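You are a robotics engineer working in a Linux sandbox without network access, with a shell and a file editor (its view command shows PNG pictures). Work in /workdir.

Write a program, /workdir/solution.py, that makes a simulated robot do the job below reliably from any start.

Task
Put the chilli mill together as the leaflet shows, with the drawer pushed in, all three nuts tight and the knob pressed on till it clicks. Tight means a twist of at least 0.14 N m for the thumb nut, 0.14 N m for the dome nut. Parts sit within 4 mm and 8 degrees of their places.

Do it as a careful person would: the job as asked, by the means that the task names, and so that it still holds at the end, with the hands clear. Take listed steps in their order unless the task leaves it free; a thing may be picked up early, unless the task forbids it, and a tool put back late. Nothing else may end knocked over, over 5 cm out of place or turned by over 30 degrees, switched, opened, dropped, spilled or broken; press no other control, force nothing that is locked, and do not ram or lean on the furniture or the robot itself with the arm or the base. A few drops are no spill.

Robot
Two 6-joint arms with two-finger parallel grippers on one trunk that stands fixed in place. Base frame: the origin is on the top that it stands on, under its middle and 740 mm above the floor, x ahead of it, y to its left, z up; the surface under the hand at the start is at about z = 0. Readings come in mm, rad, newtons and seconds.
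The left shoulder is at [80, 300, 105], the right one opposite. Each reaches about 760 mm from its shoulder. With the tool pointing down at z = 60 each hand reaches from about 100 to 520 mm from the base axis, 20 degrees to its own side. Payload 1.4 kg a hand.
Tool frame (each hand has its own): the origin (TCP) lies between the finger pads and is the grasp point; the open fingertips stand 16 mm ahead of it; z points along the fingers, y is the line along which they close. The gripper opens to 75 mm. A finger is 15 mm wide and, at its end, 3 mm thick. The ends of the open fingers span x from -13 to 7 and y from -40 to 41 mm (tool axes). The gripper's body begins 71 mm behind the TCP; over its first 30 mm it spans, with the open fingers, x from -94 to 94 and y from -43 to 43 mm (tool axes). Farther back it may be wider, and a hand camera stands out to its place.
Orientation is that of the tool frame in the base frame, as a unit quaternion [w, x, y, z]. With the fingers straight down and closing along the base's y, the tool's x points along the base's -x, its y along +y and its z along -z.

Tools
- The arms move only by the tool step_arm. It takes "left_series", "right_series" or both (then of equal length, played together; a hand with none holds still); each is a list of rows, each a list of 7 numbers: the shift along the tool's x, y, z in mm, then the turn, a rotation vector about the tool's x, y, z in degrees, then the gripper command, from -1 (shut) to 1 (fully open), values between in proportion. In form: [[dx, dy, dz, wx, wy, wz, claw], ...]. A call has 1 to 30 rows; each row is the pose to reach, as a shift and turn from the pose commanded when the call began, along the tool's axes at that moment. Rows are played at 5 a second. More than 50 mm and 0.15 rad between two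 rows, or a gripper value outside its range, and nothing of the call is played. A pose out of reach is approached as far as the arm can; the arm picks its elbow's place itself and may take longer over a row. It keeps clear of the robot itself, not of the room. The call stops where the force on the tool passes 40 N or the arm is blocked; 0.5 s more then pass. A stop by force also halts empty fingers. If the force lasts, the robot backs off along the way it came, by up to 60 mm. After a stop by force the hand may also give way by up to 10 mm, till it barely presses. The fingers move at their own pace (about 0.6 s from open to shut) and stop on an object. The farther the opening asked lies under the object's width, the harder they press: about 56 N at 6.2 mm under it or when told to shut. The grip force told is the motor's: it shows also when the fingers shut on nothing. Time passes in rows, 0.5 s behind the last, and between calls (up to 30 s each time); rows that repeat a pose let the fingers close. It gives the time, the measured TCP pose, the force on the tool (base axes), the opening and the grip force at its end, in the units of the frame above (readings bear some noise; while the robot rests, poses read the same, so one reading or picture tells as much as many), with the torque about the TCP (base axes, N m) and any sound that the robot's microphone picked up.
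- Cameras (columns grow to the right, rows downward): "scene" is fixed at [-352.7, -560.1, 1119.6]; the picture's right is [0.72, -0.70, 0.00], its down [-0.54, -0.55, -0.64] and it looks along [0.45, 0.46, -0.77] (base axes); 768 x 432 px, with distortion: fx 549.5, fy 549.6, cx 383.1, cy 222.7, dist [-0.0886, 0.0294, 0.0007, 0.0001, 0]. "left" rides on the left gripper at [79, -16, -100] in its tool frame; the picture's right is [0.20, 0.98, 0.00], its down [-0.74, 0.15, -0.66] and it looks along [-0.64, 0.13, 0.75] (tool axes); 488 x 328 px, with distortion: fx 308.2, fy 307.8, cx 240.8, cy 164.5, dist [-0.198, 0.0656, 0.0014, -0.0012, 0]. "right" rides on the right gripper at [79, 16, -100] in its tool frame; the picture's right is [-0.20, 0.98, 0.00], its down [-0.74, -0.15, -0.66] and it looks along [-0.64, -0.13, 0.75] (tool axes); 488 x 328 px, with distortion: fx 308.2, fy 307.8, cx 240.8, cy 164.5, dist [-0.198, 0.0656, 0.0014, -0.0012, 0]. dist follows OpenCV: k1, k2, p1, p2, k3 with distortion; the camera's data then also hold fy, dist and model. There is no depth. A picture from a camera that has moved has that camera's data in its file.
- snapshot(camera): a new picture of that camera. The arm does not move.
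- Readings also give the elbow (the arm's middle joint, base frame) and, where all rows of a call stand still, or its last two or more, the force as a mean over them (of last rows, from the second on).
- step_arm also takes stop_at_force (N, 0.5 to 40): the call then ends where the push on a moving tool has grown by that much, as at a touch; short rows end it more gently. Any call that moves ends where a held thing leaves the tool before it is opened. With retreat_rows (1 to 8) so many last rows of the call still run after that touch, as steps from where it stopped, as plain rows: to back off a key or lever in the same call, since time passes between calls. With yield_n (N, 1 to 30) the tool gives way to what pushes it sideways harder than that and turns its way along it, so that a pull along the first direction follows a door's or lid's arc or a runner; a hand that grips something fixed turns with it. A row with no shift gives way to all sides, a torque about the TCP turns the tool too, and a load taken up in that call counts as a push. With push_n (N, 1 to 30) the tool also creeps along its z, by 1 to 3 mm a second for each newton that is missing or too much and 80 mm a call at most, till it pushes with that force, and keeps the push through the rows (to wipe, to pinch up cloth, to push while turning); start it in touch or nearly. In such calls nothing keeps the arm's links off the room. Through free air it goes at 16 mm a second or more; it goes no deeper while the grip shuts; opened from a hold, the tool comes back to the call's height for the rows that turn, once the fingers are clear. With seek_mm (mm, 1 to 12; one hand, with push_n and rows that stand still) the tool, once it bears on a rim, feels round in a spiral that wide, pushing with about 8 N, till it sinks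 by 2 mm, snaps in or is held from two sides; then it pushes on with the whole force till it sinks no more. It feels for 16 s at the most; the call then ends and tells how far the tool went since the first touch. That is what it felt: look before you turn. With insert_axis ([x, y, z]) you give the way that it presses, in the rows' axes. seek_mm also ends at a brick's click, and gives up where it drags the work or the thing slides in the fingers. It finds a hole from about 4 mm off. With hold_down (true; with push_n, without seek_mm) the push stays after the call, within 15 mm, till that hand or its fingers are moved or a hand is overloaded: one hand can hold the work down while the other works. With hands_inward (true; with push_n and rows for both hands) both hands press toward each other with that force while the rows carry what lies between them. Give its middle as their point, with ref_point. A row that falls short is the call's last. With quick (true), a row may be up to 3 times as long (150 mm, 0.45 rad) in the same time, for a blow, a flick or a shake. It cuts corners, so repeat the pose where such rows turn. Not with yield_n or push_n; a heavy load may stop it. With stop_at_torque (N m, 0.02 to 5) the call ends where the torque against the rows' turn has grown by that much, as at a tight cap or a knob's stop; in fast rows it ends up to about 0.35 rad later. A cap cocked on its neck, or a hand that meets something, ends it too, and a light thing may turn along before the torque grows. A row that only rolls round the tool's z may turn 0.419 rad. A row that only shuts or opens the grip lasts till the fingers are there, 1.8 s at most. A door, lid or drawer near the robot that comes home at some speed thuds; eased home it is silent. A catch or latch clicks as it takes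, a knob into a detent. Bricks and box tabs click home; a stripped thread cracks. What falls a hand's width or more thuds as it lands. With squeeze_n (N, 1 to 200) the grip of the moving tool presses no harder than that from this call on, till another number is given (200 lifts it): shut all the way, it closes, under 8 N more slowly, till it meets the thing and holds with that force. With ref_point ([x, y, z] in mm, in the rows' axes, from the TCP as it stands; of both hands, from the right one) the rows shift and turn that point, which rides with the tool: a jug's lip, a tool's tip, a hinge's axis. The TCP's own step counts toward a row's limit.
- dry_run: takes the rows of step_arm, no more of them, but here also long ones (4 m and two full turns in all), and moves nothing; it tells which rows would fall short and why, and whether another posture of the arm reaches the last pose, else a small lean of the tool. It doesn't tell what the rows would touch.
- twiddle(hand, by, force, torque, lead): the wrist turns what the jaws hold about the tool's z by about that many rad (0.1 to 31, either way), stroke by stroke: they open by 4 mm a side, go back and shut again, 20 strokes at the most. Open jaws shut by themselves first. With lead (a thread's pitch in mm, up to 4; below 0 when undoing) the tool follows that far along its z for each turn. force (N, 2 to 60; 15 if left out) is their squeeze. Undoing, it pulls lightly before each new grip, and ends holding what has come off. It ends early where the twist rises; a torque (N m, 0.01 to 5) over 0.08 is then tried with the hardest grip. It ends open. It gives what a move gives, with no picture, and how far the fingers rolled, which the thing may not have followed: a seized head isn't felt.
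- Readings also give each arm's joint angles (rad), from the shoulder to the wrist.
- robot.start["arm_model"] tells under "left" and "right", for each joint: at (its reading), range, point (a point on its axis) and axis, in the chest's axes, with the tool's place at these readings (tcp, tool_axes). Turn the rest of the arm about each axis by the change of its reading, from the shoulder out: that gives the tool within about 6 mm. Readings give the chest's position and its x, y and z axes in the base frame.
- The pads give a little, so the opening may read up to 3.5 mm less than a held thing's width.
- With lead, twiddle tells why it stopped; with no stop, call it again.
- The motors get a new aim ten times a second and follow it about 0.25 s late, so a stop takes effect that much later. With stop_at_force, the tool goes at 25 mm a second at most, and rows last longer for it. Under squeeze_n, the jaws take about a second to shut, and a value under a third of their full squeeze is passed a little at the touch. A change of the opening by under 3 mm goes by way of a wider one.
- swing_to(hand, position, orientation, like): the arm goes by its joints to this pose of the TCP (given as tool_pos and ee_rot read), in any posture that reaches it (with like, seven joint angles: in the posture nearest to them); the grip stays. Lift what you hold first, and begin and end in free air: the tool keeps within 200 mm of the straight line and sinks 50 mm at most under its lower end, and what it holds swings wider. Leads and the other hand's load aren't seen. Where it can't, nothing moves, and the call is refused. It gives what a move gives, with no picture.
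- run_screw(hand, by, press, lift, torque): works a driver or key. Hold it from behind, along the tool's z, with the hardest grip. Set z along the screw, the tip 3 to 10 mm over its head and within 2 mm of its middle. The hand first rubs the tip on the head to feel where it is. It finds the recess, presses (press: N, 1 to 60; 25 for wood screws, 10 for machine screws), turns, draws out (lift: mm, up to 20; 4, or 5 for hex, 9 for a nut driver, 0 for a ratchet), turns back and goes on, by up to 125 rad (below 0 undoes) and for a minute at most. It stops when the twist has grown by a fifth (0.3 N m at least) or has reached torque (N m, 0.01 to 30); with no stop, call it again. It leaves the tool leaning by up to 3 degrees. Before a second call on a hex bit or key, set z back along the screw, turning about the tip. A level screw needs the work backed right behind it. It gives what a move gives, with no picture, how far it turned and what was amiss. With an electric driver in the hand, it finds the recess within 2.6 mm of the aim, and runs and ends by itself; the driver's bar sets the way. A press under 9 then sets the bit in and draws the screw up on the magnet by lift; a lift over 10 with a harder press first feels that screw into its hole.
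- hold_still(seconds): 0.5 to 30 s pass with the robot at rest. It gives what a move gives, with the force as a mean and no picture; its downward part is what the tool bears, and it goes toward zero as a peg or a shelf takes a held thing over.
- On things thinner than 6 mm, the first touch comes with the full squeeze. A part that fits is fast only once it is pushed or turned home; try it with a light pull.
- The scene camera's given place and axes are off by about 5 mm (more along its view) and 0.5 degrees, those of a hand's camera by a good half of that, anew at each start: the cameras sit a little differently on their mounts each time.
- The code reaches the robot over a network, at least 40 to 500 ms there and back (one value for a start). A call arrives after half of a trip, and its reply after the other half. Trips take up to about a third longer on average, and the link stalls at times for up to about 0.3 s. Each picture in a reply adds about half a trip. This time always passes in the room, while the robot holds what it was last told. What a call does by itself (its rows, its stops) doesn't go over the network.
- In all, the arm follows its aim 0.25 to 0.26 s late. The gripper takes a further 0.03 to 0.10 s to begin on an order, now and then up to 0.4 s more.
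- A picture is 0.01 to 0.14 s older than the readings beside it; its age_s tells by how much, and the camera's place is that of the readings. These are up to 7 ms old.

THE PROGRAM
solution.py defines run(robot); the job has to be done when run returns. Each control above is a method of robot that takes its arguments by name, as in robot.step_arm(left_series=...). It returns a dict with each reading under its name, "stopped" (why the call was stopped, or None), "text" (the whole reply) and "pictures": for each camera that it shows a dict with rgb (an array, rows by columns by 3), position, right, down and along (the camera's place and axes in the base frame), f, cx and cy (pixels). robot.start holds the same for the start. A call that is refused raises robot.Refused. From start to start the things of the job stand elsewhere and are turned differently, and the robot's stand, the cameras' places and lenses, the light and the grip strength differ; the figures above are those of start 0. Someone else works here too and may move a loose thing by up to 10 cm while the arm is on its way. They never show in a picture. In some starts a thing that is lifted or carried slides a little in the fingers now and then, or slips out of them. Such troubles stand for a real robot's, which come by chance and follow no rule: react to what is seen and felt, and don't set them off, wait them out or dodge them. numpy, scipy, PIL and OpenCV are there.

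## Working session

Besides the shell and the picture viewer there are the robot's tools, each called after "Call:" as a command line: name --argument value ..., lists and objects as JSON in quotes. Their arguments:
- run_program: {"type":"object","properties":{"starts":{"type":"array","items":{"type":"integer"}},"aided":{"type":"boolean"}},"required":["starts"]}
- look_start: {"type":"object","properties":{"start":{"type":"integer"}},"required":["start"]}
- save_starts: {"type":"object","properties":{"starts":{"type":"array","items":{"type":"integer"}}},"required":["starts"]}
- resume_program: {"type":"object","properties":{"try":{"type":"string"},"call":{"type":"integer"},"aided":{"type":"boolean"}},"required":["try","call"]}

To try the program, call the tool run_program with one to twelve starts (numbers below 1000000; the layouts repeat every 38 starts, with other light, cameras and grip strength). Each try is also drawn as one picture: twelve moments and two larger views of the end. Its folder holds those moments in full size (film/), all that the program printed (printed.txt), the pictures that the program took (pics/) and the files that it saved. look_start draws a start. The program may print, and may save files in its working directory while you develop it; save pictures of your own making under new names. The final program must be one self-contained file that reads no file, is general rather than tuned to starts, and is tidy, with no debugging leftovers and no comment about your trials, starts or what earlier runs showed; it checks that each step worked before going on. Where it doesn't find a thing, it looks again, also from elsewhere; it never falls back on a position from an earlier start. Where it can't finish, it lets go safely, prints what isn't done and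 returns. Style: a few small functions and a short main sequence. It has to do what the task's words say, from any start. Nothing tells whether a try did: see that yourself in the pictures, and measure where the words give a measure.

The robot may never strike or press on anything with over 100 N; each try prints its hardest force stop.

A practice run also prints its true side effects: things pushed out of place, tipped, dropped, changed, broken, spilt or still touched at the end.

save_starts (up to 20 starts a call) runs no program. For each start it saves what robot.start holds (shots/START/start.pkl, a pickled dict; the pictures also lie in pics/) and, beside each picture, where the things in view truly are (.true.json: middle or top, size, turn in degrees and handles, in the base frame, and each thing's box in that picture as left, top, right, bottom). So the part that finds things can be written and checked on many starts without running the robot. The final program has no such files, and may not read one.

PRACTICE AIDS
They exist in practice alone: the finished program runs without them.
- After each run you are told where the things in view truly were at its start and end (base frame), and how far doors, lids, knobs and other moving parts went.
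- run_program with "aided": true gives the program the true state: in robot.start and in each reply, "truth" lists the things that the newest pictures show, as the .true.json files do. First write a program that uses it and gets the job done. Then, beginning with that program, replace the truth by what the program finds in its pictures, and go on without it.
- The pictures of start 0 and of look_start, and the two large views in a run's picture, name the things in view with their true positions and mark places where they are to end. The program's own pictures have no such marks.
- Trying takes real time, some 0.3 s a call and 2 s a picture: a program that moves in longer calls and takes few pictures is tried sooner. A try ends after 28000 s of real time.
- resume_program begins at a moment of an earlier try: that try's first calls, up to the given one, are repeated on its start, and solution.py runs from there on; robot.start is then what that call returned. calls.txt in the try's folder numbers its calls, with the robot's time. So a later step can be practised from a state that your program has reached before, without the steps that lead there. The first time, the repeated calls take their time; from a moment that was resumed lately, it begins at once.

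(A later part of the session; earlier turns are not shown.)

```bash
cd /workdir/dev; cat src/10_geometry.py src/20_shapes.py
```

```text
"""Puts the chilli mill together as its leaflet shows.

Lengths are in mm and poses are 4 x 4 matrices. A twist is a shift followed by a rotation vector
in degrees, like a row of step_arm. Things are located by fitting their edges to the pictures.
"""
from dataclasses import dataclass, field
from functools import cache, cached_property

import cv2
import numpy as np
from numpy.linalg import inv, norm
from scipy.spatial.transform import Rotation


class Trouble(Exception):
    """A step did not work."""


# ---------------------------------------------------------------- geometry

def unit(v):
    return v / np.maximum(norm(v, axis=-1, keepdims=True), 1e-9)


def frame(axes, origin):
    pose = np.zeros(np.shape(axes)[:-2] + (4, 4))
    pose[..., :3, :3], pose[..., :3, 3], pose[..., 3, 3] = axes, origin, 1
    return pose


def twist(x):
    x = np.asarray(x, float)
    axes = Rotation.from_rotvec(x.reshape(-1, 6)[:, 3:], degrees=True).as_matrix()
    return frame(axes.reshape(x.shape[:-1] + (3, 3)), x[..., :3])


def untwist(pose):
    turn = Rotation.from_matrix(pose[..., :3, :3].reshape(-1, 3, 3)).as_rotvec(degrees=True)
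    return np.concatenate([pose[..., :3, 3], turn.reshape(pose.shape[:-2] + (3,))], -1)


def move(x=0, y=0, z=0, roll=0, pitch=0, yaw=0):
    """The pose of a twist; arrays give an array of poses."""
    return twist(np.stack(np.broadcast_arrays(x, y, z, roll, pitch, yaw), -1))


def apply(pose, points):
    return points @ np.swapaxes(pose[..., :3, :3], -1, -2) + pose[..., None, :3, 3]


def spread(*sigmas):
    return np.diag(np.square(sigmas, dtype=float))


def lean(pose):
    """Degrees between a pose's z and the vertical."""
    return np.degrees(np.arccos(np.clip(pose[..., 2, 2], -1, 1)))


def heading(pose):
    return np.degrees(np.arctan2(pose[..., 1, 0] - pose[..., 0, 1], pose[..., 0, 0] + pose[..., 1, 1]))


def wrap(angle, period=360):
    return (angle + period / 2) % period - period / 2


# ---------------------------------------------------------------- shapes

def lathe(*profile, at=(0, 0, 0), sides=32):
    """A solid of revolution from (radius, height) pairs; six sides give a hexagon by its flats."""
    angle = np.arange(sides) * 2 * np.pi / sides
    grow = 1 / np.cos(np.pi / sides) ** (1 if sides == 6 else 0.6)
    ring = grow * np.c_[np.cos(angle), np.sin(angle), 0 * angle]
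    return np.array([r * ring + (0, 0, z) for r, z in profile]) + at


def tube(inner, outer, z0, z1, **options):
    return lathe((inner, z0), (outer, z0), (outer, z1), (inner, z1), (inner, z0), **options)


def loft(*rectangles):
    """A solid through rectangles given as (x0, x1, y0, y1, z)."""
    return np.array([[(x0, y0, z), (x1, y0, z), (x1, y1, z), (x0, y1, z)]
                     for x0, x1, y0, y1, z in rectangles], float)


def box(x0, x1, y0, y1, z0, z1):
    middle = ((x0 + x1) / 2,) * 2 + ((y0 + y1) / 2,) * 2
    return loft((*middle, z0), (x0, x1, y0, y1, z0), (x0, x1, y0, y1, z1), (*middle, z1))


def mouth(radius, z, **options):
    """The rim of a hole in a flat top."""
    return lathe((radius + 1, z + 0.02), (radius, z + 0.02), (radius, z - 0.5), **options)


def along_x(solid):
    return solid[..., [2, 0, 1]]


def hidden(points, faces):
    """Which points lie behind one of the faces, seen from the origin."""
    normal = np.cross(faces[:, 2] - faces[:, 0], faces[:, 3] - faces[:, 1])
    depth = (normal * faces[:, 0]).sum(1)
    front = depth < -1e-6
    faces, normal, depth = faces[front], normal[front], depth[front]
    ray = unit(points)
    behind = (points - 0.7 * ray) @ normal.T < depth
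    for k in range(4):
        behind &= ray @ np.cross(faces[:, k], faces[:, k - 1]).T >= -1e-9
    return behind.any(1)


class Shape:
    """Solids as faces that hide, edge pieces that show and rounded blocks to keep clear of."""

    def __init__(self, *solids, step=1.5):
        faces, edges = [], []
        for rings in solids:
            onward = np.roll(rings, -1, 1)
            quads = np.stack([rings[:-1], onward[:-1], onward[1:], rings[1:]], 2)
            normal = unit(np.cross(quads[:, :, 2] - quads[:, :, 0], quads[:, :, 3] - quads[:, :, 1]))
            faces.append(quads.reshape(-1, 4, 3))
            edges.append(np.stack([rings[:-1], rings[1:], normal, np.roll(normal, 1, 1)], 2).reshape(-1, 4, 3))
            n = len(normal) - (not np.allclose(rings[0], rings[-1]))
            edges.append(np.stack([rings[1:], onward[1:], normal, np.roll(normal, -1, 0)], 2)[:n].reshape(-1, 4, 3))
        self.faces = np.concatenate(faces)
        start, end, left, right = np.concatenate(edges).transpose(1, 0, 2)
        bend = (left * right).sum(1)
        count = np.ceil(norm(end - start, axis=1) / step - 1e-3).astype(int) * (bend < 0.9999)
        edge = np.repeat(np.arange(len(count)), count)
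        self.pieces = (end - start)[edge] / count[edge, None]
        rank = np.arange(len(edge)) - (np.cumsum(count) - count)[edge]
        self.points = start[edge] + (rank[:, None] + 0.5) * self.pieces
        self.normals, self.sharp = np.stack([left[edge], right[edge]]), bend[edge] < 0.8
        low, high = (np.array([end(s, axis=(0, 1)) for s in solids]) for end in (np.min, np.max))
        round_ = np.array([s.shape[1] > 4 and np.ptp(s[0, :, 2]) == np.ptp(s[1, :, 2]) == 0 for s in solids])
        self.blocks = (low + high) / 2, (high - low) / 2, round_ * (high - low)[:, 1] / 2
        self.middle = (low.min(0) + high.max(0)) / 2
        self.radius = norm(self.points - self.middle, axis=1).max()

    def outline(self, eye):
        """Indices of the edge pieces that show from eye."""
        facing = (self.normals * unit(eye - self.points)).sum(2)
        rim = (facing[0] > 0) != (facing[1] > 0)
        index = np.flatnonzero(rim | self.sharp & (facing > 0.05).all(0))
        return index[~hidden(self.points[index] - eye, self.faces - eye)]

    def distance(self, points):
        """Signed distance of points from the blocks."""
        nearest = np.inf
        for middle, half, corner in zip(*self.blocks):
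            x, y, z = (abs(points[..., k] - middle[k]) - half[k] for k in range(3))
            flat = corner_distance(x + corner, y + corner) - corner
            nearest = np.minimum(nearest, corner_distance(flat, z))
        return nearest


def corner_distance(a, b):
    return np.sqrt(np.maximum(a, 0) ** 2 + np.maximum(b, 0) ** 2) + np.minimum(np.maximum(a, b), 0)


def case_shape():
    plate = loft((-54, 54, -79, 79, 72.3), (-55.4, 55.4, -80.8, 80.8, 72.3), (-55.4, 55.4, -80.8, 80.8, 79.5),
                 (-18.7, 18.7, -18.7, 18.7, 79.5), (-18.7, 18.7, -18.7, 18.7, 72.3), (0, 0, 0, 0, 72.3))
    body = along_x(loft((-29.3, 29.3, 22, 60.3, 35), (-29.3, 29.3, 22, 60.3, -54.8),
                        (-79.5, 79.5, 21.99, 72.29, -54.8), (-79.5, 79.5, 21.99, 72.29, 54.8), (0, 0, 50, 50, 54.8)))
    plinth = loft(*[(d - 76, 64 - d, d - 90, 90 - d, z) for d, z in
                    [(9, 0), (3, 0), (0.9, 0.9), (0, 3), (0, 4.5), (0.9, 6.6), (3, 7.5), (20, 7.5)]])
    studs = [lathe((3.9, 79.51), (2.9, 79.51), (2.9, 97), (1.9, 98), (0, 98), at=(0, y, 0), sides=16) for y in (66, -66)]
    return Shape(plate, body, box(-73.5, 54.8, -79.5, 79.5, 7.5, 22), plinth, *studs, mouth(14.3, 72.3), step=3)


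def drawer_solids():
    tray = loft((0, 0, 0, 0, 0), (-25, 65, -28, 28, 0), (-25, 65, -28, 28, 36), (-24.9, 61, -24, 24, 36),
                (-24.9, 61, -24, 24, 5), (0, 0, 0, 0, 5))
    pull = along_x(lathe((0, -53.7), (6.7, -53.7), (8.7, -51.7), (8.7, -42.8), (4.6, -42.8), (4.6, -32.5), sides=20))
    return tray, box(-32.5, -25, -33, 33, 0, 41), pull + (0, 0, 22.5)


def finger_shape(side):
    return Shape(loft(*[(x0, x1, *sorted((side * y0, side * y1)), z) for x0, x1, y0, y1, z in [
        (0, 0, 9, 9, -62), (-71.9, 6.6, 3.7, 27.7, -62), (-28.7, 6.7, 0.57, 7.2, -13),
        (-5.2, 6.5, -0.3, 2.6, 13.6), (0, 0, 1, 1, 13.6)]]))


CASE = case_shape()
BOARD = Shape(box(-160, 160, -380, 380, 0, 10), step=8)
FINGERS = {side: finger_shape(side) for side in (1, -1)}
PALM = Shape(box(-94, 12, -50, 50, -82, -58), step=50)
HAND = Shape(box(-94, 12, -65, 65, -105, 16), box(-90, 0, -45, 45, -260, -105), box(0, 96, -34, 34, -135, -82), step=50)
LINK = Shape(box(-40, 300, -45, 45, -45, 45), step=50)
ARM_FOOT = Shape(box(-38, 38, -102, 102, 0, 22), box(-45, 45, -45, 45, 0, 75), step=50)
MAST_FOOT = Shape(lathe((0, 0), (52, 0), (52, 35), (0, 35)), lathe((0, 35), (36, 35), (36, 120), (0, 120)), step=50)
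MAST = Shape(lathe((0, 0), (34, 0), (34, 600), (0, 600)), step=50)
LEAFLET_ROOM = Shape(box(0, 120, -310, 310, 0, 290), step=50)


@dataclass(frozen=True, eq=False)
class Kind:
    """A kind of part. Its frame is upright as fitted, with z through the place where it is gripped."""
    name: str
    shape: Shape
    symmetry: int           # yaws that look alike
    width: float            # between the fingers
    heights: tuple          # of the finger pads
    grip_step: int = 10     # degrees between the directions it can be gripped from


DRAWER = Kind('drawer', Shape(*drawer_solids(), step=2.5), 1, 56, (22, 28), 180)
PULL = Kind('drawer pull', Shape(*(s + (57, 0, 0) for s in drawer_solids())), 1, 0, (21,))
SPINDLE = Kind('spindle', Shape(
    lathe((0, 0), (14, 0), (14, 5), (6.5, 22), (0, 22)), lathe((6, 22), (6, 99.2), (5.4, 99.8), (0, 99.8)),
    lathe((4, 99.8), (4, 109.5), (0, 109.5), sides=6),
    lathe((3, 109.5), (3, 121), (2, 122), (0, 122), sides=16)), 6, 12, (54, 64))
RING = Kind('burr ring', Shape(box(-18, 18, -18, 18, 0, 17.5), mouth(14.5, 17.5)), 4, 36, (14, 16), 90)
HOPPER = Kind('hopper', Shape(
    lathe((0, 0), (29, 0), (29, 58.3), (26.6, 58.3), (25.6, 25), (0, 25)), box(-8.7, 8.7, -61, 61, 0, 4.29),
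    *[tube(3.3, 11, 0, 4.3, at=(0, y, 0), sides=20) for y in (66, -66)], step=2), 2, 58, (42, 48))
NUT = Kind('thumb nut', Shape(lathe((3, 0), (7.7, 0), (7.7, 5.1)), tube(3, 12.25, 5.1, 15.1)), 36, 24.5, (10, 12))
LID = Kind('lid', Shape(tube(6.5, 26, 0, 5), tube(6.5, 29.7, 5, 7),
                        lathe((13, 7.01), (12.1, 7.01), (12.1, 20.3), (6.5, 20.3), (6.5, 7))), 36, 24.2, (16, 18))
SPACER = Kind('spacer ring', Shape(tube(6.5, 16.6, 0, 10.6)), 36, 33.2, (7.5, 9))
CRANK = Kind('crank', Shape(
    lathe((0, 0), (10.8, 0), (10.8, 11.4), (0, 11.4)), mouth(4.25, 11.4, sides=6),
    box(-6.8, 6.8, -86, -5, 0.01, 5.3),
    lathe((4.9, 5.31), (3.9, 5.31), (3.9, 25.2), (2.9, 26.2), (0, 26.2), at=(0, -78.5, 0), sides=16)), 1, 21.6, (8, 9.5))
DOME = Kind('dome nut', Shape(lathe((0, 0), (12.4, 0), (12.4, 13), (9.7, 17.4), (4.65, 20), (0, 20.2))), 36, 24.8, (8, 10))
KNOB = Kind('knob', Shape(lathe((0, 0), (9.6, 0), (11.75, 12), (14.07, 23), (13.8, 28.6), (10.4, 34.1), (0, 35.1))),
            36, 28, (23, 26))


@dataclass(eq=False)
class Thing:
    shape: Shape
    pose: np.ndarray
    kind: Kind = None

    @property
    def middle(self):
        return apply(self.pose, self.shape.middle)[0]

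    def distance(self, points):
        return self.shape.distance((points - self.pose[:3, 3]) @ self.pose[:3, :3])
```

```bash
cd /workdir/dev; cat src/30_vision.py src/40_arm.py
```

```text
# ---------------------------------------------------------------- seeing

class View:
    """A picture and the pose of its camera."""

    def __init__(self, picture):
        self.rgb = np.asarray(picture['rgb'], np.float32)
        self.smooth = cv2.GaussianBlur(self.rgb, (0, 0), 0.6)
        self.size = np.array(self.rgb.shape[1::-1])
        self.focus = np.array([picture['f'], picture.get('fy', picture['f'])])
        self.centre = np.array([picture['cx'], picture['cy']])
        self.distortion = np.array(picture.get('dist', np.zeros(5)), float)
        axes = np.c_[picture['right'], picture['down'], picture['along']]
        self.pose = frame(Rotation.from_matrix(axes).as_matrix(), picture['position'])
        self.cover = []     # the robot's own parts in the picture

    def project(self, points):
        """Pixels of points in the camera's frame."""
        x, y = (points[..., k] / np.maximum(points[..., 2], 1) for k in (0, 1))
        r = np.minimum(x * x + y * y, 2)
        k1, k2, p1, p2, k3 = self.distortion
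        gain = 1 + r * (k1 + r * (k2 + r * k3))
        return self.centre + self.focus * np.stack([x * gain + 2 * p1 * x * y + p2 * (r + 2 * x * x),
                                                    y * gain + 2 * p2 * x * y + p1 * (r + 2 * y * y)], -1)

    def pixels(self, points):
        return self.project(apply(inv(self.pose), points))

    def inside(self, pixels, margin=3):
        return ((pixels > margin) & (pixels < self.size - 1 - margin)).all(-1)

    def sample(self, image, pixels):
        return cv2.remap(image, np.float32(pixels), None, cv2.INTER_CUBIC, borderMode=cv2.BORDER_REPLICATE)

    @cached_property
    def grain(self):
        """The direction of the edges as (cos, sin) of twice their normal's angle; zero where there is none."""
        image = 2 * np.sqrt(self.smooth + 15)
        gx, gy = cv2.Sobel(image, -1, 1, 0, scale=1 / 8), cv2.Sobel(image, -1, 0, 1, scale=1 / 8)
        xx, yy, xy = (gx * gx).sum(2), (gy * gy).sum(2), (gx * gy).sum(2)
        power = xx + yy
        floor = cv2.GaussianBlur(power, (0, 0), 2) * 0.3 + 0.25 + 4 * np.median(power)
        return np.dstack([xx - yy, 2 * xy]) / (power + floor)[..., None]

    def support(self, pixels, normals):
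        """How well the picture has edges across these normals, from -1 to 1."""
        grain = self.sample(self.grain, pixels)
        return grain[..., 0] * (normals[:, 0] ** 2 - normals[:, 1] ** 2) + grain[..., 1] * 2 * normals.prod(1)

    def nearest_edges(self, pixels, normals, sigma):
        """Offset along each normal of the likeliest edge, and its strength from 0 to 1."""
        offset = np.arange(-np.ceil(2.5 * sigma) - 1.5, np.ceil(2.5 * sigma) + 1.6, 0.5)
        line = pixels[:, None] + offset[:, None] * normals[:, None]
        sideways = normals[:, None, ::-1] * (1, -1)
        colour = sum(self.sample(self.smooth, line + k * sideways) for k in (-1, 0, 1)) / 3
        slope = norm(colour[:, 2:] - colour[:, :-2], axis=2)
        before, peak, after = slope[:, :-2], slope[:, 1:-1], slope[:, 2:]
        place = offset[2:-2] + np.clip((before - after) / np.minimum(before - 2 * peak + after, -1e-6), -1, 1) / 4
        strength = peak / np.sqrt(colour[:, 2:-2].mean(2).clip(0) + 15) * (peak >= before) * (peak > after)
        best = np.arange(len(pixels)), np.argmax(np.minimum(strength, 3) * np.exp(-0.3 * (place / sigma) ** 2), 1)
        return place[best], np.minimum(strength[best] / 1.5, 1) ** 2

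    def unhidden(self, points, things):
        """Which points are in the picture and not behind any of the things."""
        eye = self.pose[:3, 3]
        local = apply(inv(self.pose), points)
        seen = self.inside(self.project(local)) & (local[:, 2] > 20)
        rays = unit(points - eye)
        for thing in things:
            towards = thing.middle - eye
            near = seen & (norm(np.cross(rays, towards), axis=1) < thing.shape.radius)
            if near.any():
                seen[near] = ~hidden(points[near] - eye, apply(thing.pose, thing.shape.faces) - eye)
        return seen

    def edges(self, things, others=()):
        """The edge pieces of things that show, as an array of (middle, extent)."""
        found = []
        for thing in things:
            index = thing.shape.outline((inv(thing.pose) @ self.pose)[:3, 3])
            points = apply(thing.pose, thing.shape.points[index])
            seen = self.unhidden(points, [t for t in (*things, *others, *self.cover) if t is not thing])
            found.append(np.stack([points, thing.shape.pieces[index] @ thing.pose[:3, :3].T], 1)[seen])
        return np.concatenate(found)


@dataclass
class Fit:
    """How far edges had to move about their pivot to meet the picture."""
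    twist: np.ndarray
    spread: np.ndarray
    support: float = 0      # mean over the edges
    length: float = 0       # of the edges, in pixels


def fit_edges(view, edges, pivot, prior, guesses=2, start=None):
    """Move edges by a twist about pivot, with covariance prior, till they lie on those of the picture."""
    if len(edges) < 8:
        return Fit(np.zeros(6), prior)
    camera = inv(view.pose) @ pivot
    ends = apply(inv(pivot), np.stack([edges[:, 0], edges[:, 0] + 0.1 * edges[:, 1]]))

    def place(x):
        pixels, ahead = view.project(apply(camera @ twist(x), ends))
        nudged = view.project(apply(camera @ twist(x + 0.01 * np.eye(6)), ends[0]))
        lengths = 10 * norm(ahead - pixels, axis=1)
        return pixels, unit(ahead - pixels)[:, ::-1] * (1, -1), lengths, (nudged - pixels).transpose(1, 2, 0) / 0.01

    def refine(x, sigma):
        for sigma in (*np.geomspace(sigma, 0.8, 3 + int(sigma)), 0.6, 0.6):
            pixels, normals, lengths, slopes = place(x)
            offset, strength = view.nearest_edges(pixels, normals, sigma)
            across = np.einsum('nk,nkj->nj', normals, slopes)
            weight = strength * np.minimum(lengths, 8) / 8 / (sigma ** 2 + offset ** 2) * view.inside(pixels)
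            information = across.T * weight @ across + inv(prior)
            x = x + np.linalg.solve(information, across.T @ (weight * offset) - np.linalg.solve(prior, x))
        pixels, normals, lengths, _ = place(x)
        support = view.support(pixels[None], normals)[0] @ lengths / lengths.sum()
        return Fit(x, inv(information), support, lengths.sum())

    if start is not None:
        return refine(start, 1.5)
    pixels, normals, lengths, slopes = place(np.zeros(6))
    mean = np.average(slopes, 0, lengths)
    roam = mean @ prior @ mean.T + 0.25 * np.eye(2)
    gain = prior @ mean.T @ inv(roam)
    rest = np.einsum('nki,ij,nkj->n', slopes, prior - gain @ mean @ prior, slopes)
    sigma = np.clip(np.sqrt(np.average(rest, 0, lengths)), 1.2, 6)
    fits = [refine(gain @ s, sigma) for s in best_shifts(view, pixels, normals, lengths, roam, sigma, guesses)]
    return max(fits, key=lambda f: f.support - 0.004 * f.twist @ np.linalg.solve(prior, f.twist))


def best_shifts(view, pixels, normals, lengths, roam, blur, count):
    """The shifts in the picture, of covariance roam, that bring the most edge pieces onto edges."""
    reach = int(min(3 * np.sqrt(roam.diagonal().max()) + 1, 90))
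    low = np.floor(pixels.min(0)).astype(int)
    column, row = (np.round(pixels).astype(int) - low).T
    pattern = np.zeros((row.max() + 1, column.max() + 1, 2), np.float32)
    np.add.at(pattern, (row, column),
              np.c_[normals[:, 0] ** 2 - normals[:, 1] ** 2, 2 * normals.prod(1)] * lengths[:, None] / lengths.sum())
    padded = cv2.copyMakeBorder(view.grain, *[reach] * 4, cv2.BORDER_CONSTANT)
    window = padded[low[1]:low[1] + len(pattern) + 2 * reach, low[0]:low[0] + pattern.shape[1] + 2 * reach]
    score = cv2.GaussianBlur(cv2.matchTemplate(window, pattern, cv2.TM_CCORR), (0, 0), blur / 2)
    shifts = np.dstack(np.meshgrid(*[np.arange(-reach, reach + 1)] * 2))
    score = np.float32(score * np.exp(-0.03 * np.einsum('abi,ij,abj->ab', shifts, inv(roam), shifts)))
    peaks = score >= cv2.dilate(score, np.ones((5, 5)))
    return shifts[peaks][np.argsort(-score[peaks])[:count]]


def fit_thing(view, thing, prior, others=(), pivot=None, guesses=2):
    """The pose near thing.pose that fits the picture best, and that fit."""
    pivot = move(*thing.middle) if pivot is None else pivot
    others = [t for t in others if t is not thing]
    fit = fit_edges(view, view.edges([thing], others), pivot, prior, guesses)
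    change = pivot @ twist(fit.twist) @ inv(pivot)
    edges = view.edges([Thing(thing.shape, change @ thing.pose)], others)
    edges = np.stack([apply(inv(change), edges[:, 0]), edges[:, 1] @ change[:3, :3]], 1)
    fit = fit_edges(view, edges, pivot, prior, start=fit.twist)
    return pivot @ twist(fit.twist) @ inv(pivot) @ thing.pose, fit


# ---------------------------------------------------------------- arms

PAD = 9                     # the middle of the finger pads lies this far ahead of the TCP
OPEN = 75
AXES = (2, 1, 1, 1, 0, 2)   # of the joints: swivel, shoulder, elbow, wrist pitch, wrist yaw, roll
STIFFNESS = np.array([80, 80, 80, 10, 10, 10])     # of the joints, N m per rad
SHAKE = np.outer([1.6, 0, -1.5, 0, 1.35, 0, -1.25, 0, 1.15, 0, -1.05, 0], (1, 1, -1, 1, 1, 1))


def spin(axis, angle):
    """Poses turned about one coordinate axis by angles in radians."""
    pose = np.zeros(np.shape(angle) + (4, 4)) + np.eye(4)
    a, b = (axis + 1) % 3, (axis + 2) % 3
    pose[..., a, a] = pose[..., b, b] = np.cos(angle)
    pose[..., b, a], pose[..., a, b] = np.sin(angle), -np.sin(angle)
    return pose


def hand_balls(side, opening):
    """The hand as rows of (x, y, z, radius, room wanted) in the tool's frame."""
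    balls = []
    for z, count in ((13.2, 4), (8, 4), (2, 4), (-5, 5), (-13, 5), (-24, 5), (-38, 5), (-54, 4)):
        radius = np.interp(z, (-62, -13, 13.6), (14, 3.6, 1.5))
        back = np.interp(z, (-62, -13, 13.6), (-72, -29, -7))
        balls += [(x, y * (opening / 2 + radius), z, radius, np.interp(z, (-30, 13), (12, 4)))
                  for x in np.linspace(back + radius, 7 - radius, count) for y in (1, -1)]
    balls += [(x, y, -86, 20, 14) for x in (-78, -44, -8) for y in (-30, 0, 30)]
    balls += [(-44, 0, z, 38, 15) for z in (-115, -160)]
    y = -16 if side == 'left' else 16
    return np.array(balls + [(79, y, -100, 16, 14), (55, y, -108, 9, 12), (30, y, -116, 9, 12), (5, y, -124, 9, 12)])


def hand_cover(tool, opening):
    """The parts of the hand that show in its camera."""
    return [Thing(shape, tool @ move(y=side * opening / 2)) for side, shape in FINGERS.items()] + [Thing(PALM, tool)]


class Arm:
    """One arm: its kinematics, the errors of its readings as learnt from pictures, and its moves."""

    def __init__(self, robot, side):
        self.robot, self.side = robot, side
        model, chest = robot.start['arm_model'][side], np.array(robot.start['chest position'])
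        joints = [0, 1, 3, 4, 5, 6]
        points, axes = np.array(model['point'])[joints] + chest, np.array(model['axis'])[joints]
        tool = frame(Rotation.from_matrix(np.transpose(model['tool_axes'])).as_matrix(), model['tcp'] + chest)
        wrist = points[4] + axes[4] * ((points[5] - points[4]) @ axes[4])
        self.base = points[0] * (1, 1, 0)
        self.shoulder = norm((points[1] - self.base)[:2]), points[1, 2]
        self.lengths = norm(np.diff([*points[1:4], wrist], axis=0), axis=1)
        self.offset = (tool[:3, 3] - wrist) @ tool[:3, :3]
        self.links = [move(*self.base), move(self.shoulder[0], 0, self.shoulder[1]), move(self.lengths[0]),
                      move(self.lengths[1]), move(self.lengths[2], pitch=90), move()]
        self.read = self.inverse(tool)
        ranges = np.array(model['range'])[joints]
        middle = (self.read + ranges.mean(1) - np.array(model['at'])[joints]) * (0, 1, 1, 1, 0, 0)
        self.limits = middle - np.ptp(ranges, axis=1) / 2, middle + np.ptp(ranges, axis=1) / 2

        self.stated_mount = inv(tool) @ View(robot.start['pictures'][side]).pose
        self.mount, self.mount_spread = self.stated_mount, spread(2, 2, 3.5, 0.2, 0.2, 0.2)
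        # Errors: joint offsets, sag of the pitch joints, place of the base, and a rest that varies with posture.
        self.error = np.zeros(18)
        self.error_spread = spread(*[0.02] * 6, *[0.015] * 3, 6, 6, 3, *[0.004] * 6)
        self.sighted_at = self.read
        self.drag = np.array([7, 22, 21, 23, 20, 15]) / 1000    # by how much friction keeps a joint behind its aim
        self.aim, self.trim = None, np.zeros(6)
        self.claw, self.opening = 1.0, robot.start[side + '_width']
        self.load, self.grip = None, None                       # the thing held, and its pose in the tool's frame

    def chain(self, joints):
        """The frames of the six joints and of the tool."""
        frames, pose = [], np.eye(4)
        for k, link in enumerate(self.links):
            pose = pose @ link @ spin(AXES[k], joints[..., k])
            frames.append(pose)
        return frames + [pose @ move(*self.offset)]

    def forward(self, joints):
        return self.chain(joints)[-1]

    def inverse(self, tool):
        """Joint angles for tool poses; the elbow is straight for a pose out of reach."""
        x, y, z = np.moveaxis(apply(tool, -self.offset[None])[..., 0, :] - self.base, -1, 0)
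        swivel = np.arctan2(y, x)
        local = spin(2, -swivel) @ tool
        pitch = np.arctan2(-local[..., 2, 2], local[..., 0, 2])
        yaw = np.arcsin(np.clip(-local[..., 1, 2], -1, 1))
        roll = np.arctan2(local[..., 1, 0], local[..., 1, 1])
        upper, fore, hand = self.lengths
        out, down = np.hypot(x, y) - self.shoulder[0] - hand * np.cos(pitch), self.shoulder[1] - z - hand * np.sin(pitch)
        elbow = np.arccos(np.clip((out ** 2 + down ** 2 - upper ** 2 - fore ** 2) / (2 * upper * fore), -1, 1))
        shoulder = np.arctan2(down, out) - np.arctan2(fore * np.sin(elbow), upper + fore * np.cos(elbow))
        return np.stack([swivel, shoulder, elbow, pitch - shoulder - elbow, yaw, roll], -1)

    def bias(self, read, error):
        """True joint angles less their readings."""
        reach = self.lengths * np.cos(np.cumsum(read[..., 1:4], -1)) * (1, 1, 2)
        bias = error[..., :6] + error[..., 12:] + 0 * read
        bias[..., 1:4] += error[..., 6:9] * np.cumsum(reach[..., ::-1], -1)[..., ::-1] / 300
        return bias

    def tool_at(self, read, error=None):
        """Where the tool truly is at these readings."""
        error = self.error if error is None else error
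        tool = self.forward(read + self.bias(read, error))
        tool[..., :3, 3] += error[..., 9:12]
        return tool

    def joints_for(self, tool):
        """The readings at which the tool is truly at these poses."""
        true = self.inverse(move(*-self.error[9:12]) @ tool)
        return true - self.bias(true - self.bias(true, self.error), self.error)

    def nearest(self, tool, point=(0, 0, 0)):
        """Joints for tool poses, leaning the tool about a point of it as far as the joint limits ask."""
        place = (tool @ move(*point))[..., :3, 3]
        for _ in range(6):
            joints = np.clip(self.joints_for(tool), self.limits[0] + 0.05, self.limits[1] - 0.05)
            axes = self.tool_at(joints)[..., :3, :3]
            tool = frame(axes, place - axes @ point)
        return joints

    def slack(self, joints):
        return np.minimum(joints - self.limits[0], self.limits[1] - joints)

    @property
    def tool(self):
        return self.tool_at(self.read)

    def balls(self, joints, opening):
        """Middles, radii and room wanted of balls that cover the hand and the arm."""
        frames = self.chain(joints + self.bias(joints, self.error))
        hand = hand_balls(self.side, opening)
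        middles = [apply(frames[6], hand[:, :3])]
        middles += [apply(frames[k], np.outer(np.linspace(0.4, 1, 4), (self.lengths[k - 1], 0, 0))) for k in (1, 2)]
        return (np.concatenate(middles, -2) + self.error[9:12],
                np.r_[hand[:, 3], [45] * 8], np.r_[hand[:, 4], [20] * 8])

    def body(self):
        """The arm as things that the other one keeps clear of."""
        frames = self.chain(self.read)
        return [Thing(LINK, frames[1]), Thing(LINK, frames[2]), Thing(HAND, frames[6])]

    def call(self, control, **arguments):
        """Use one of the robot's controls and take in its readings."""
        reply = getattr(self.robot, control)(**arguments)
        axes = Rotation.from_quat(np.roll(reply[self.side + '_ee_rot'], -1)).as_matrix()
        self.read = self.inverse(frame(axes, reply[self.side + '_tool_pos']))
        self.opening = reply[self.side + '_width']
        if self.load:
            self.load.pose = self.tool @ self.grip
        if reply['stopped'] or 'push_n' in arguments or control == 'twiddle':
            self.aim = None
        return reply

    def command(self, aims, claws=None, **options):
        """Send joint aims as they are, in rows short enough for step_arm."""
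        claws = np.broadcast_to(self.claw if claws is None else claws, len(aims))
        if self.aim is None:
            here = self.forward(self.read)
            self.call('swing_to', hand=self.side, position=here[:3, 3].tolist(),
                      orientation=np.roll(Rotation.from_matrix(here[:3, :3]).as_quat(), 1).tolist())
            self.aim = self.inverse(here)
        rows, last = [], self.aim
        for aim, claw in zip(np.clip(aims, self.limits[0] + 0.003, self.limits[1] - 0.003), claws):
            count = int(strides(self.forward(np.linspace(last, aim, 9))).sum() * 1.15) + 1
            rows += [(joints, claw) for joints in np.linspace(last, aim, count + 1)[1:]]
            last = aim
        for first in range(0, len(rows), 30):
            joints, claws = map(np.array, zip(*rows[first:first + 30]))
            series = np.c_[untwist(inv(self.forward(self.aim)) @ self.forward(joints)), claws]
            self.aim, self.claw = joints[-1], claws[-1]
            reply = self.call('step_arm', **{self.side + '_series': series.tolist()}, **options)
            if reply['stopped']:
                break
        return reply

    def ahead(self, path):
        """The aims that take the joints along a path in spite of friction, lag and sag."""
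        way = np.diff(path, axis=0, prepend=self.read[None])
        lag = np.diff(path, axis=0, append=path[-1:]) * (0, 0, 0, 0.45, 0.45, 0.45)
        return path + self.drag * np.clip(way / 0.001, -1, 1) + lag + self.trim

    def follow(self, path, rest=2, **options):
        aims = self.ahead(np.atleast_2d(path))
        return self.command([*aims, *[aims[-1]] * rest], **options)

    def line(self, goal, speed=100):
        """Joints for rows along a straight line to a tool pose, at about that many mm a second."""
        start = self.tool
        change = untwist(inv(start) @ goal)
        count = int(max(norm(change[:3]), 3 * norm(change[3:])) * 5 / speed) + 1
        return self.nearest(start @ twist(np.outer(np.arange(1, count + 1) / count, change)))

    def settle(self, path, within=1.5, tries=2):
        """Follow a path through free air and shake the friction out at its end."""
        aims = list(self.ahead(path))
        for _ in range(tries):
            self.command(aims + list(path[-1] + self.trim + SHAKE * self.drag))
            aims, miss = [], path[-1] - self.read
            self.trim = np.clip(self.trim + 0.7 * miss, -0.03, 0.03)
            if norm((self.forward(path[-1]) - self.forward(self.read))[:3, 3]) < within:
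                break

    def strain(self, joints, point, force):
        """How far the aims must lie beyond these joints to exert a force at a point."""
        frames = self.chain(joints)
        torques = [np.cross(point - f[:3, 3], force) @ f[:3, axis] for f, axis in zip(frames, AXES)]
        return np.array(torques) / 1000 / STIFFNESS

    def set_opening(self, opening, **options):
        return self.command([self.read + self.trim] * 2, np.clip(2 * opening / OPEN - 1, -1, 1), **options)

    def snapshot(self):
        view = View(self.robot.snapshot(camera=self.side)['pictures'][self.side])
        self.read = self.inverse(view.pose @ inv(self.stated_mount))
        self.anchor(view)
        return view

    def anchor(self, view):
        """Place the camera, the fingers and the load where the arm is now believed to be."""
        tool = self.tool
        view.pose = tool @ self.mount
        view.cover = hand_cover(tool, self.opening)
        if self.load:
            self.load.pose = tool @ self.grip

    def sight_fingers(self, view):
        """Learn from the fingers' edges how the camera sits on the hand."""
        edges = view.edges(view.cover[:2])
        edges = edges[apply(inv(self.tool), edges[:, 0])[:, 2] > -50]
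        fit = fit_edges(view, edges, view.pose, self.mount_spread)
        if fit.support > 0.3:
            self.mount, self.mount_spread = self.mount @ inv(twist(fit.twist)), fit.spread + spread(*[0.1] * 3, *[0.02] * 3)
            self.anchor(view)
        return fit

    def sight(self, view, fixed, others):
        """Learn the arm's errors from where fixed things show."""
        keep = np.exp(-norm(self.read - self.sighted_at) / 0.5)
        fade = np.r_[np.ones(12), [keep] * 6]
        error = self.error * fade
        known = fade[:, None] * self.error_spread * fade
        known[12:, 12:] += spread(4, 4, 4, 4, 4, 8) * (1.25 - keep ** 2) / 1e6
        tool = self.tool_at(self.read, error)
        slopes = -untwist(inv(tool) @ self.tool_at(self.read, error + 1e-4 * np.eye(18))).T / 1e-4
        prior = slopes @ known @ slopes.T
        self.error, self.error_spread, self.sighted_at = error, known, self.read
        self.anchor(view)
        fit = fit_edges(view, view.edges(fixed, others), tool, prior)
        if fit.support > 0.3 and fit.length > 250:
            gain = known @ slopes.T @ inv(prior)
            self.error = error + gain @ fit.twist
            self.error_spread = known - gain @ (prior - fit.spread) @ gain.T
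            self.anchor(view)
        return fit


def strides(tools):
    """The steps between tool poses as shares of the longest row that step_arm takes."""
    steps = untwist(inv(tools[:-1]) @ tools[1:])
    return np.maximum(norm(steps[:, :3], axis=1) / 50, norm(steps[:, 3:], axis=1) / 8.5)
```

```bash
cd /workdir/dev; cat src/50_plan.py src/60_find.py src/70_skills.py
```

```text
# ---------------------------------------------------------------- planning

BLOCKED = 1000              # the cost of a pose that collides or is out of reach
AZIMUTHS = np.arange(0, 360, 10)
TILTS = np.arange(-67.5, 76, 7.5)


@cache
def grips(kind):
    """Tool poses in a part's frame by (azimuth, tilt, height), and what each costs by itself."""
    azimuth, tilt, height = np.meshgrid(AZIMUTHS, TILTS, kind.heights, indexing='ij')
    tools = move(z=height, yaw=azimuth) @ move(pitch=180 - tilt) @ move(z=-PAD)
    hand = hand_balls('left', kind.width)
    gap = kind.shape.distance(apply(tools, hand[:, :3])) - hand[:, 3]
    clear = (gap > np.where(hand[:, 2] > -70, -2, 8)).all(-1) & (azimuth % kind.grip_step == 0)
    return tools, np.where(clear, ((tilt - 8) / 45) ** 2 + 0.05 * (height - kind.heights[0]), BLOCKED)


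def shortfall(share):
    """The cost of having only this share of the room wanted."""
    return (np.maximum(1 - share, 0) ** 2).sum(-1) + BLOCKED * (share < 0).any(-1)


class Bench:
    """What is known of the things around the robot."""

    def __init__(self, robot):
        self.robot = robot
        self.arms = [Arm(robot, side) for side in ('left', 'right')]
        self.case = self.board = None
        self.loose, self.fitted, self.clutter = [], [], []

    def things(self):
        return [self.case, *self.fitted, *self.loose]

    def obstacles(self, arm, with_other=True):
        fixtures = [Thing(MAST_FOOT, move()), Thing(MAST, move(z=80, pitch=-20)),
                    Thing(LEAFLET_ROOM, self.board.pose @ move(178, pitch=18))]
        fixtures += [Thing(ARM_FOOT, move(*a.base)) for a in self.arms]
        others = [t for a in self.arms if a is not arm and with_other for t in a.body()]
        return self.things() + self.clutter + fixtures + others

    def crowding(self, points, radii, room, obstacles):
        """The cost of balls coming near the table, the board and the obstacles."""
        share = (np.minimum(points[..., 2], self.board.distance(points)) - radii) / np.maximum(room - 2.5, 1.5)
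        radii, room = np.broadcast_to(radii, share.shape), np.broadcast_to(room, share.shape)
        for thing in obstacles:
            near = ((points - thing.middle) ** 2).sum(-1) < (thing.shape.radius + radii + room) ** 2
            if near.any():
                share[near] = np.minimum(share[near], (thing.distance(points[near]) - radii[near]) / room[near])
        return shortfall(share)

    def posture_cost(self, arm, joints, opening, obstacles):
        """What postures cost for being near joint limits or obstacles."""
        cost = 4 * shortfall((arm.slack(joints) - 0.03) / 0.15)
        free = cost < BLOCKED
        if free.any():
            cost[free] += self.crowding(*arm.balls(joints[free], opening), obstacles) / 2
        return cost

    def stance_costs(self, arm, part, pose, rise):
        """For each grip, the cost of handling the part at this pose and lifting it by rise."""
        tools, cost = grips(part.kind)
        cost = np.where(cost < BLOCKED, 0., BLOCKED)
        obstacles = [t for t in self.obstacles(arm, with_other=False) if t is not part]
        wide, shut = min(part.kind.width + 20, OPEN), part.kind.width
        for lift, back, opening in ((0, 0, wide), (rise, 0, shut), (0, 35, wide), (rise / 2, 0, shut)):
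            free = cost < BLOCKED
            joints = arm.joints_for(move(z=lift) @ pose @ tools[free] @ move(z=-back))
            cost[free] += self.posture_cost(arm, joints, opening, obstacles) / 2
        return np.where(cost < BLOCKED / 4, cost, BLOCKED)

    def route(self, arm, goal):
        """Joint rows from here to the goal, raised as far as what lies between asks."""
        ends = arm.tool_at(np.array([arm.read, goal]))
        inward = unit((arm.base - ends[:, :3, 3]) * (1, 1, 0))
        obstacles = [t for t in self.obstacles(arm) if t is not arm.load]
        best, least = None, np.inf
        for height, pull in [(0, 0)] + [(h, p) for h in (70, 120, 170, 220, 270, 330, 400) for p in (0, 70, -60)]:
            raised = ends.copy()
            raised[:, 2, 3] = np.maximum(raised[:, 2, 3], height)
            vias = [arm.read, *arm.nearest(raised)[:1], *arm.nearest(frame(raised[:, :3, :3], raised[:, :3, 3] + pull * inward)),
                    *arm.nearest(raised)[1:], goal] if height else [arm.read, goal]
            path = np.concatenate([np.linspace(a, b, int(2.4 * strides(arm.forward(np.linspace(a, b, 5))).sum()) + 2)[1:]
                                   for a, b in zip(vias, vias[1:]) if abs(a - b).max() > 0.01] or [[goal]])
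            if 0.3 * len(path) >= least:
                continue
            points, radii, room = arm.balls(path, arm.opening)
            if arm.load:
                carried = arm.load.shape.points[::len(arm.load.shape.points) // 60]
                points = np.concatenate([points, apply(arm.tool_at(path) @ arm.grip, carried)], 1)
                radii, room = np.r_[radii, [0] * len(carried)], np.r_[room, [4] * len(carried)]
            cost = 0.3 * len(path) + self.crowding(points, radii, room + 16, obstacles).sum()
            if cost < least:
                best, least = path, cost
        if least >= BLOCKED:
            raise Trouble('there is no free way for the %s arm' % arm.side)
        return best[(len(best) - 1) % 2::2]


@dataclass
class Carry:
    """One way to bring a part to a goal."""
    cost: float
    arm: Arm
    tool: np.ndarray        # the grip, in the part's frame
    goal: np.ndarray


def best_carry(arm, part, from_costs, goal, goal_costs):
    """The cheapest grip, the goal being free to turn by the part's symmetry if it is upright."""
    tools, own = grips(part.kind)
    turns = range(0, len(AZIMUTHS), len(AZIMUTHS) // part.kind.symmetry) if lean(goal) < 10 else [0]
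    total = np.array([from_costs + own + np.roll(goal_costs, -turn, 0) for turn in turns])
    turn, *grip = np.unravel_index(total.argmin(), total.shape)
    return Carry(total.min(), arm, tools[tuple(grip)], goal @ move(yaw=AZIMUTHS[turns[turn]]))


# ---------------------------------------------------------------- finding

def outlooks(arm):
    """Postures above all that stands on the table, with the hand as steep as the wrist allows."""
    tools = move(*arm.base) @ move(np.array([210, 290, 380]), 0, 175, pitch=180)
    joints = np.array([q + (swivel, 0, 0, 0, yaw, roll) for q in arm.nearest(tools)
                       for swivel in np.arange(-1.75, 1.8, 0.35) 
                       for yaw, roll in [(0, 0)] + [(s * y, s * r) for s in (1, -1) for y in (0, 0.45) for r in (0.7, 1.3, 1.85)]])
    return joints[(arm.slack(joints) > 0.04).all(1)]


def clearness(bench, arm, joints, spots):
    """How well, from 0 to 1, the hand's camera shows spots from each of these postures."""
    cameras = arm.tool_at(joints) @ arm.mount
    local = apply(inv(cameras), spots)
    x, y, z = np.moveaxis(local, -1, 0)
    eyes, distance = cameras[:, None, :3, 3], norm(local, axis=-1)
    clear = (abs(x) < 0.8 * z) & (abs(y) < 0.5 * z) & (distance < 560)
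    cover = np.concatenate([apply(inv(arm.mount) @ t.pose, t.shape.faces) for t in hand_cover(np.eye(4), OPEN)])
    clear[clear] = ~hidden(local[clear], cover)
    for share in (0.06, 0.12, 0.2, 0.3):
        clear[clear] = bench.case.distance((spots + share * (eyes - spots))[clear]) > 0
    steepness = (eyes - spots)[..., 2] / distance
    return clear * np.interp(distance, (380, 560), (1, 0)) * np.interp(steepness, (0.35, 0.6), (0, 1))


def sweep(bench, spots, want):
    """Pictures from one outlook after another, each chosen to show what is still most wanted."""
    options = []
    for arm in bench.arms:
        joints = outlooks(arm)
        cost = bench.posture_cost(arm, joints, OPEN, bench.obstacles(arm, with_other=False))
        joints = joints[cost < 5]
        options.append((arm, joints, clearness(bench, arm, joints, spots)))
    want = want / want.sum()
    while True:
        gains = [shows @ want / (1 + 0.25 * abs(joints - arm.read).max(1)) for arm, joints, shows in options]
        which = np.argmax([gain.max() for gain in gains])
        (arm, joints, shows), best = options[which], gains[which].argmax()
        if gains[which][best] < 0.008:
            return
        want = want * (1 - 0.9 * shows[best])
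        shows[best] = 0
        make_room(bench, arm)
        arm.follow(bench.route(arm, joints[best]), rest=1)
        yield arm, look(bench, arm), want.sum()


def make_room(bench, arm):
    """Take the other arm out of this one's way."""
    for other in bench.arms:
        parked = other.nearest(move(*other.base, yaw=20 * np.sign(other.base[1])) @ move(170, 0, 250, pitch=160))
        if other is not arm and abs(other.read - parked)[:4].max() > 0.2 and abs(other.base[1] - bench.case.pose[1, 3]) < 700:
            other.follow(bench.route(other, parked), rest=0)


def table_spots(bench):
    x, y = np.meshgrid(np.arange(-270, 190, 25), np.arange(-450, 451, 25))
    spots = apply(bench.board.pose, np.c_[x.ravel(), y.ravel(), np.full(x.size, 15)])
    return spots[bench.case.distance(spots) > 10]


# ---------------------------------------------------------------- handling

def look(bench, arm):
    """A picture from the hand, its camera placed by the case if that shows."""
    view = arm.snapshot()
    if not arm.load and arm.opening > 25:
        arm.sight_fingers(view)
    arm.sight(view, [bench.case], bench.things()[1:])
    return view


def travel(bench, arm, tool):
    arm.follow(bench.route(arm, arm.nearest(tool)))


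def track(bench, view, part, sigma):
    """Correct a resting part's pose from a picture; tell whether it was seen."""
    prior = spread(sigma, sigma, 2, 1.5, 1.5, 1.5 * sigma)
    pose, fit = fit_thing(view, part, prior, bench.things())
    if fit.support > 0.3:
        part.pose = pose
    return fit.support > 0.3


def regard_load(bench, arm):
    """Correct the grip from a new picture."""
    if abs(arm.opening - arm.load.kind.width) > 6:
        raise Trouble('the %s is not in the fingers' % arm.load.kind.name)
    view = look(bench, arm)
    for slide in (1, 3):
        prior = spread(2.5 * slide, 0.4, 2.5 * slide, 0.5, 4 * slide, 0.5)
        prior[3:, 3:] += 9 * np.outer(arm.grip[:3, 2], arm.grip[:3, 2])
        pose, fit = fit_thing(view, arm.load, prior, bench.things(), arm.tool @ move(z=PAD))
        if fit.support > 0.33:
            arm.load.pose, arm.grip = pose, inv(arm.tool) @ pose
            return
    raise Trouble('the %s does not show in the fingers' % arm.load.kind.name)


def plan(bench, part, goal, rise):
    return min((best_carry(arm, part, bench.stance_costs(arm, part, part.pose, 30),
                           goal, bench.stance_costs(arm, part, goal, rise)) for arm in bench.arms),
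               key=lambda carry: carry.cost)


def take(bench, part, carry):
    arm = carry.arm
    for _ in range(3):
        arm.settle(arm.line(part.pose @ carry.tool), tries=1)
        track(bench, look(bench, arm), part, 2)
        off = untwist(inv(part.pose @ carry.tool) @ arm.tool)
        if norm(off[:3]) < 2.5:
            break
    arm.set_opening(0, squeeze_n=200)
    arm.load, arm.grip = part, inv(carry.tool @ twist(off * (1, 0, 1, 0, 1, 0)))
    arm.follow(arm.line(move(z=30) @ arm.tool))
    regard_load(bench, arm)


def align(bench, arm, pose, within, tries=3):
    """Bring the load to a pose in the air, by sight."""
    for _ in range(tries):
        arm.settle(arm.line(pose @ inv(arm.grip), 70), tries=1)
        regard_load(bench, arm)
        if norm((arm.load.pose - pose)[:3, 3] * (1, 1, 0.4)) < within:
            return True
    return False


def steer(arm, poses, **options):
    """Take the load through poses, whatever it touches."""
    return arm.follow(arm.nearest(poses @ inv(arm.grip), arm.grip[:3, 3]), **options)


def let_go(bench, arm, gap=7):
    part, arm.load = arm.load, None
    arm.trim = np.zeros(6)
    arm.set_opening(part.kind.width + 2 * gap)
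    arm.follow(arm.line(move(z=5) @ arm.tool @ move(z=-35)))


# ---------------------------------------------------------------- fitting

@dataclass
class Gate:
    """A height over its seat at which a part may catch, and how it is wobbled to get past."""
    height: float
    radius: float = 0
    tilt: float = 0
    turn: float = 0
    depth: float = 6        # how far it can go on below


def wobble(gate, above, vigour):
    """Poses over the seat that come down on a gate and circle there, low side first."""
    fall = np.arange(above, 2, -3)[1:]
    row = np.arange(-len(fall), 30)
    angle = row * np.pi / (5 if gate.tilt else 3)
    swell = np.interp(row, (2, 6, 20, 28), (0, 0.6, 1, 0)) * vigour
    tilt = gate.tilt * np.interp(row, (2, 5, 18, 27), (0, 1, 1, 0))
    z = np.r_[fall, np.interp(range(30), (0, 4, 22, 29), (1, -3.5, -4, -gate.depth - 1))]
    return move(gate.radius * swell * np.cos(angle), gate.radius * swell * np.sin(angle), gate.height + z,
                -tilt * np.sin(angle), tilt * np.cos(angle), gate.turn * swell * np.sin(row * np.pi / 7))


def work_down(bench, arm, seat, gates, hover):
    """Lower the load onto its seat through one gate after the other."""
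    def height():
        return (inv(seat) @ arm.load.pose)[2, 3]

    for gate in gates:
        if not gate.radius:
            align(bench, arm, seat @ move(z=gate.height + 6), 2)
            continue
        for attempt in range(6):
            if height() < gate.height - 3:
                break
            if attempt or gate is gates[0] or height() > gate.height + 12:
                align(bench, arm, seat @ move(z=gate.height + (hover if gate is gates[0] else 4)), 1)
            steer(arm, seat @ wobble(gate, height() - gate.height, 1 + 0.2 * attempt))
            regard_load(bench, arm)
        else:
            raise Trouble('the %s does not go down' % arm.load.kind.name)


def slide_in(bench, arm, seat):
    """Set the drawer's rear end on the ledge and work it into the case."""
    rear = move(65)
    mouth_ = -54.8 + 30 - 65
    for attempt in range(4):
        align(bench, arm, seat @ move(mouth_ - 10, 0, 5) @ rear @ move(pitch=3) @ inv(rear), 1)
        row = np.arange(30)
        x = np.interp(row, (0, 4, 18, 29), (-10, -6, 8, 26))
        y = np.interp(row, (4, 10, 20, 29), (0, 3.5, 3.5, 0)) * np.sin(row * np.pi / 3)
        z = np.interp(row, (0, 4, 18, 29), (3, -2, -2, 0.5))
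        steer(arm, seat @ move(mouth_ + x, y, z) @ rear @ move(pitch=np.interp(row, (14, 22), (3, 0))) @ inv(rear))
        regard_load(bench, arm)
        if (inv(seat) @ arm.load.pose)[0, 3] > mouth_ + 15:
            return
    raise Trouble('the drawer does not go in')


def push_home(bench, drawer, seat):
    """Push the drawer in by its pull with shut fingers."""
    start, end = (pose @ move(-57) for pose in (drawer.pose @ move(-10), seat @ move(4)))
    bench.loose.remove(drawer)
    pull = Thing(PULL.shape, start, PULL)
    carry = min((best_carry(arm, pull, bench.stance_costs(arm, pull, start, 40), end, bench.stance_costs(arm, pull, end, 0))
                 for arm in bench.arms), key=lambda carry: carry.cost)
    bench.loose.append(drawer)
    arm = carry.arm
    arm.set_opening(0)
    travel(bench, arm, move(z=30) @ start @ carry.tool)
    look(bench, arm)
    arm.settle(arm.line(start @ carry.tool))
    arm.follow(arm.line(end @ move(4) @ carry.tool, 25))
    arm.follow(arm.line(move(z=10) @ end @ move(-20) @ carry.tool))
    drawer.pose = seat
    track(bench, look(bench, arm), drawer, 3)
    return arm


def best_stroke(bench, arm, nut, pose):
    """The cost and the tool poses, in the nut's frame, of the longest clockwise turn that the arm has room for."""
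    tools, own = grips(nut.kind)
    costs = bench.stance_costs(arm, nut, pose, 0) + own / 2
    worst, options = costs, []
    for steps in range(1, 16):
        worst = np.maximum(worst, np.roll(costs, steps, 0))
        index = np.unravel_index(worst.argmin(), worst.shape)
        options.append((worst.min() + 20 / steps, move(yaw=-np.linspace(0, 10 * steps, int(1.4 * steps) + 2)) @ tools[index]))
    return min(options, key=lambda option: option[0])


def stroke(arm, pose, tools, width, squeeze):
    """Open, swing back, grip and turn."""
    turn = arm.nearest(pose @ tools)
    back = turn[np.argmin(norm(turn - arm.read, axis=1))::-1]
    loose = 2 * (width + 9) / OPEN - 1
    aims = arm.ahead(np.concatenate([[arm.read] * 2, back, [turn[0]] * 5, turn[1:]]))
    claws = np.where(np.arange(len(aims)) < len(back) + 2, loose, -1)
    return arm.command(aims, claws, squeeze_n=squeeze)


def press(arm, force):
    """Press the load straight down with a force, then ease off."""
    here = arm.read
    strain = arm.strain(here, arm.load.pose[:3, 3], (0, 0, -force))
    reply = arm.command(here + arm.trim + np.outer([0.3, 0.6, 0.8, 1, 1], strain + arm.drag * np.clip(strain / 0.01, -1, 1)))
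    arm.command([(arm.aim + arm.read) / 2, arm.read + arm.trim])
    return reply
```

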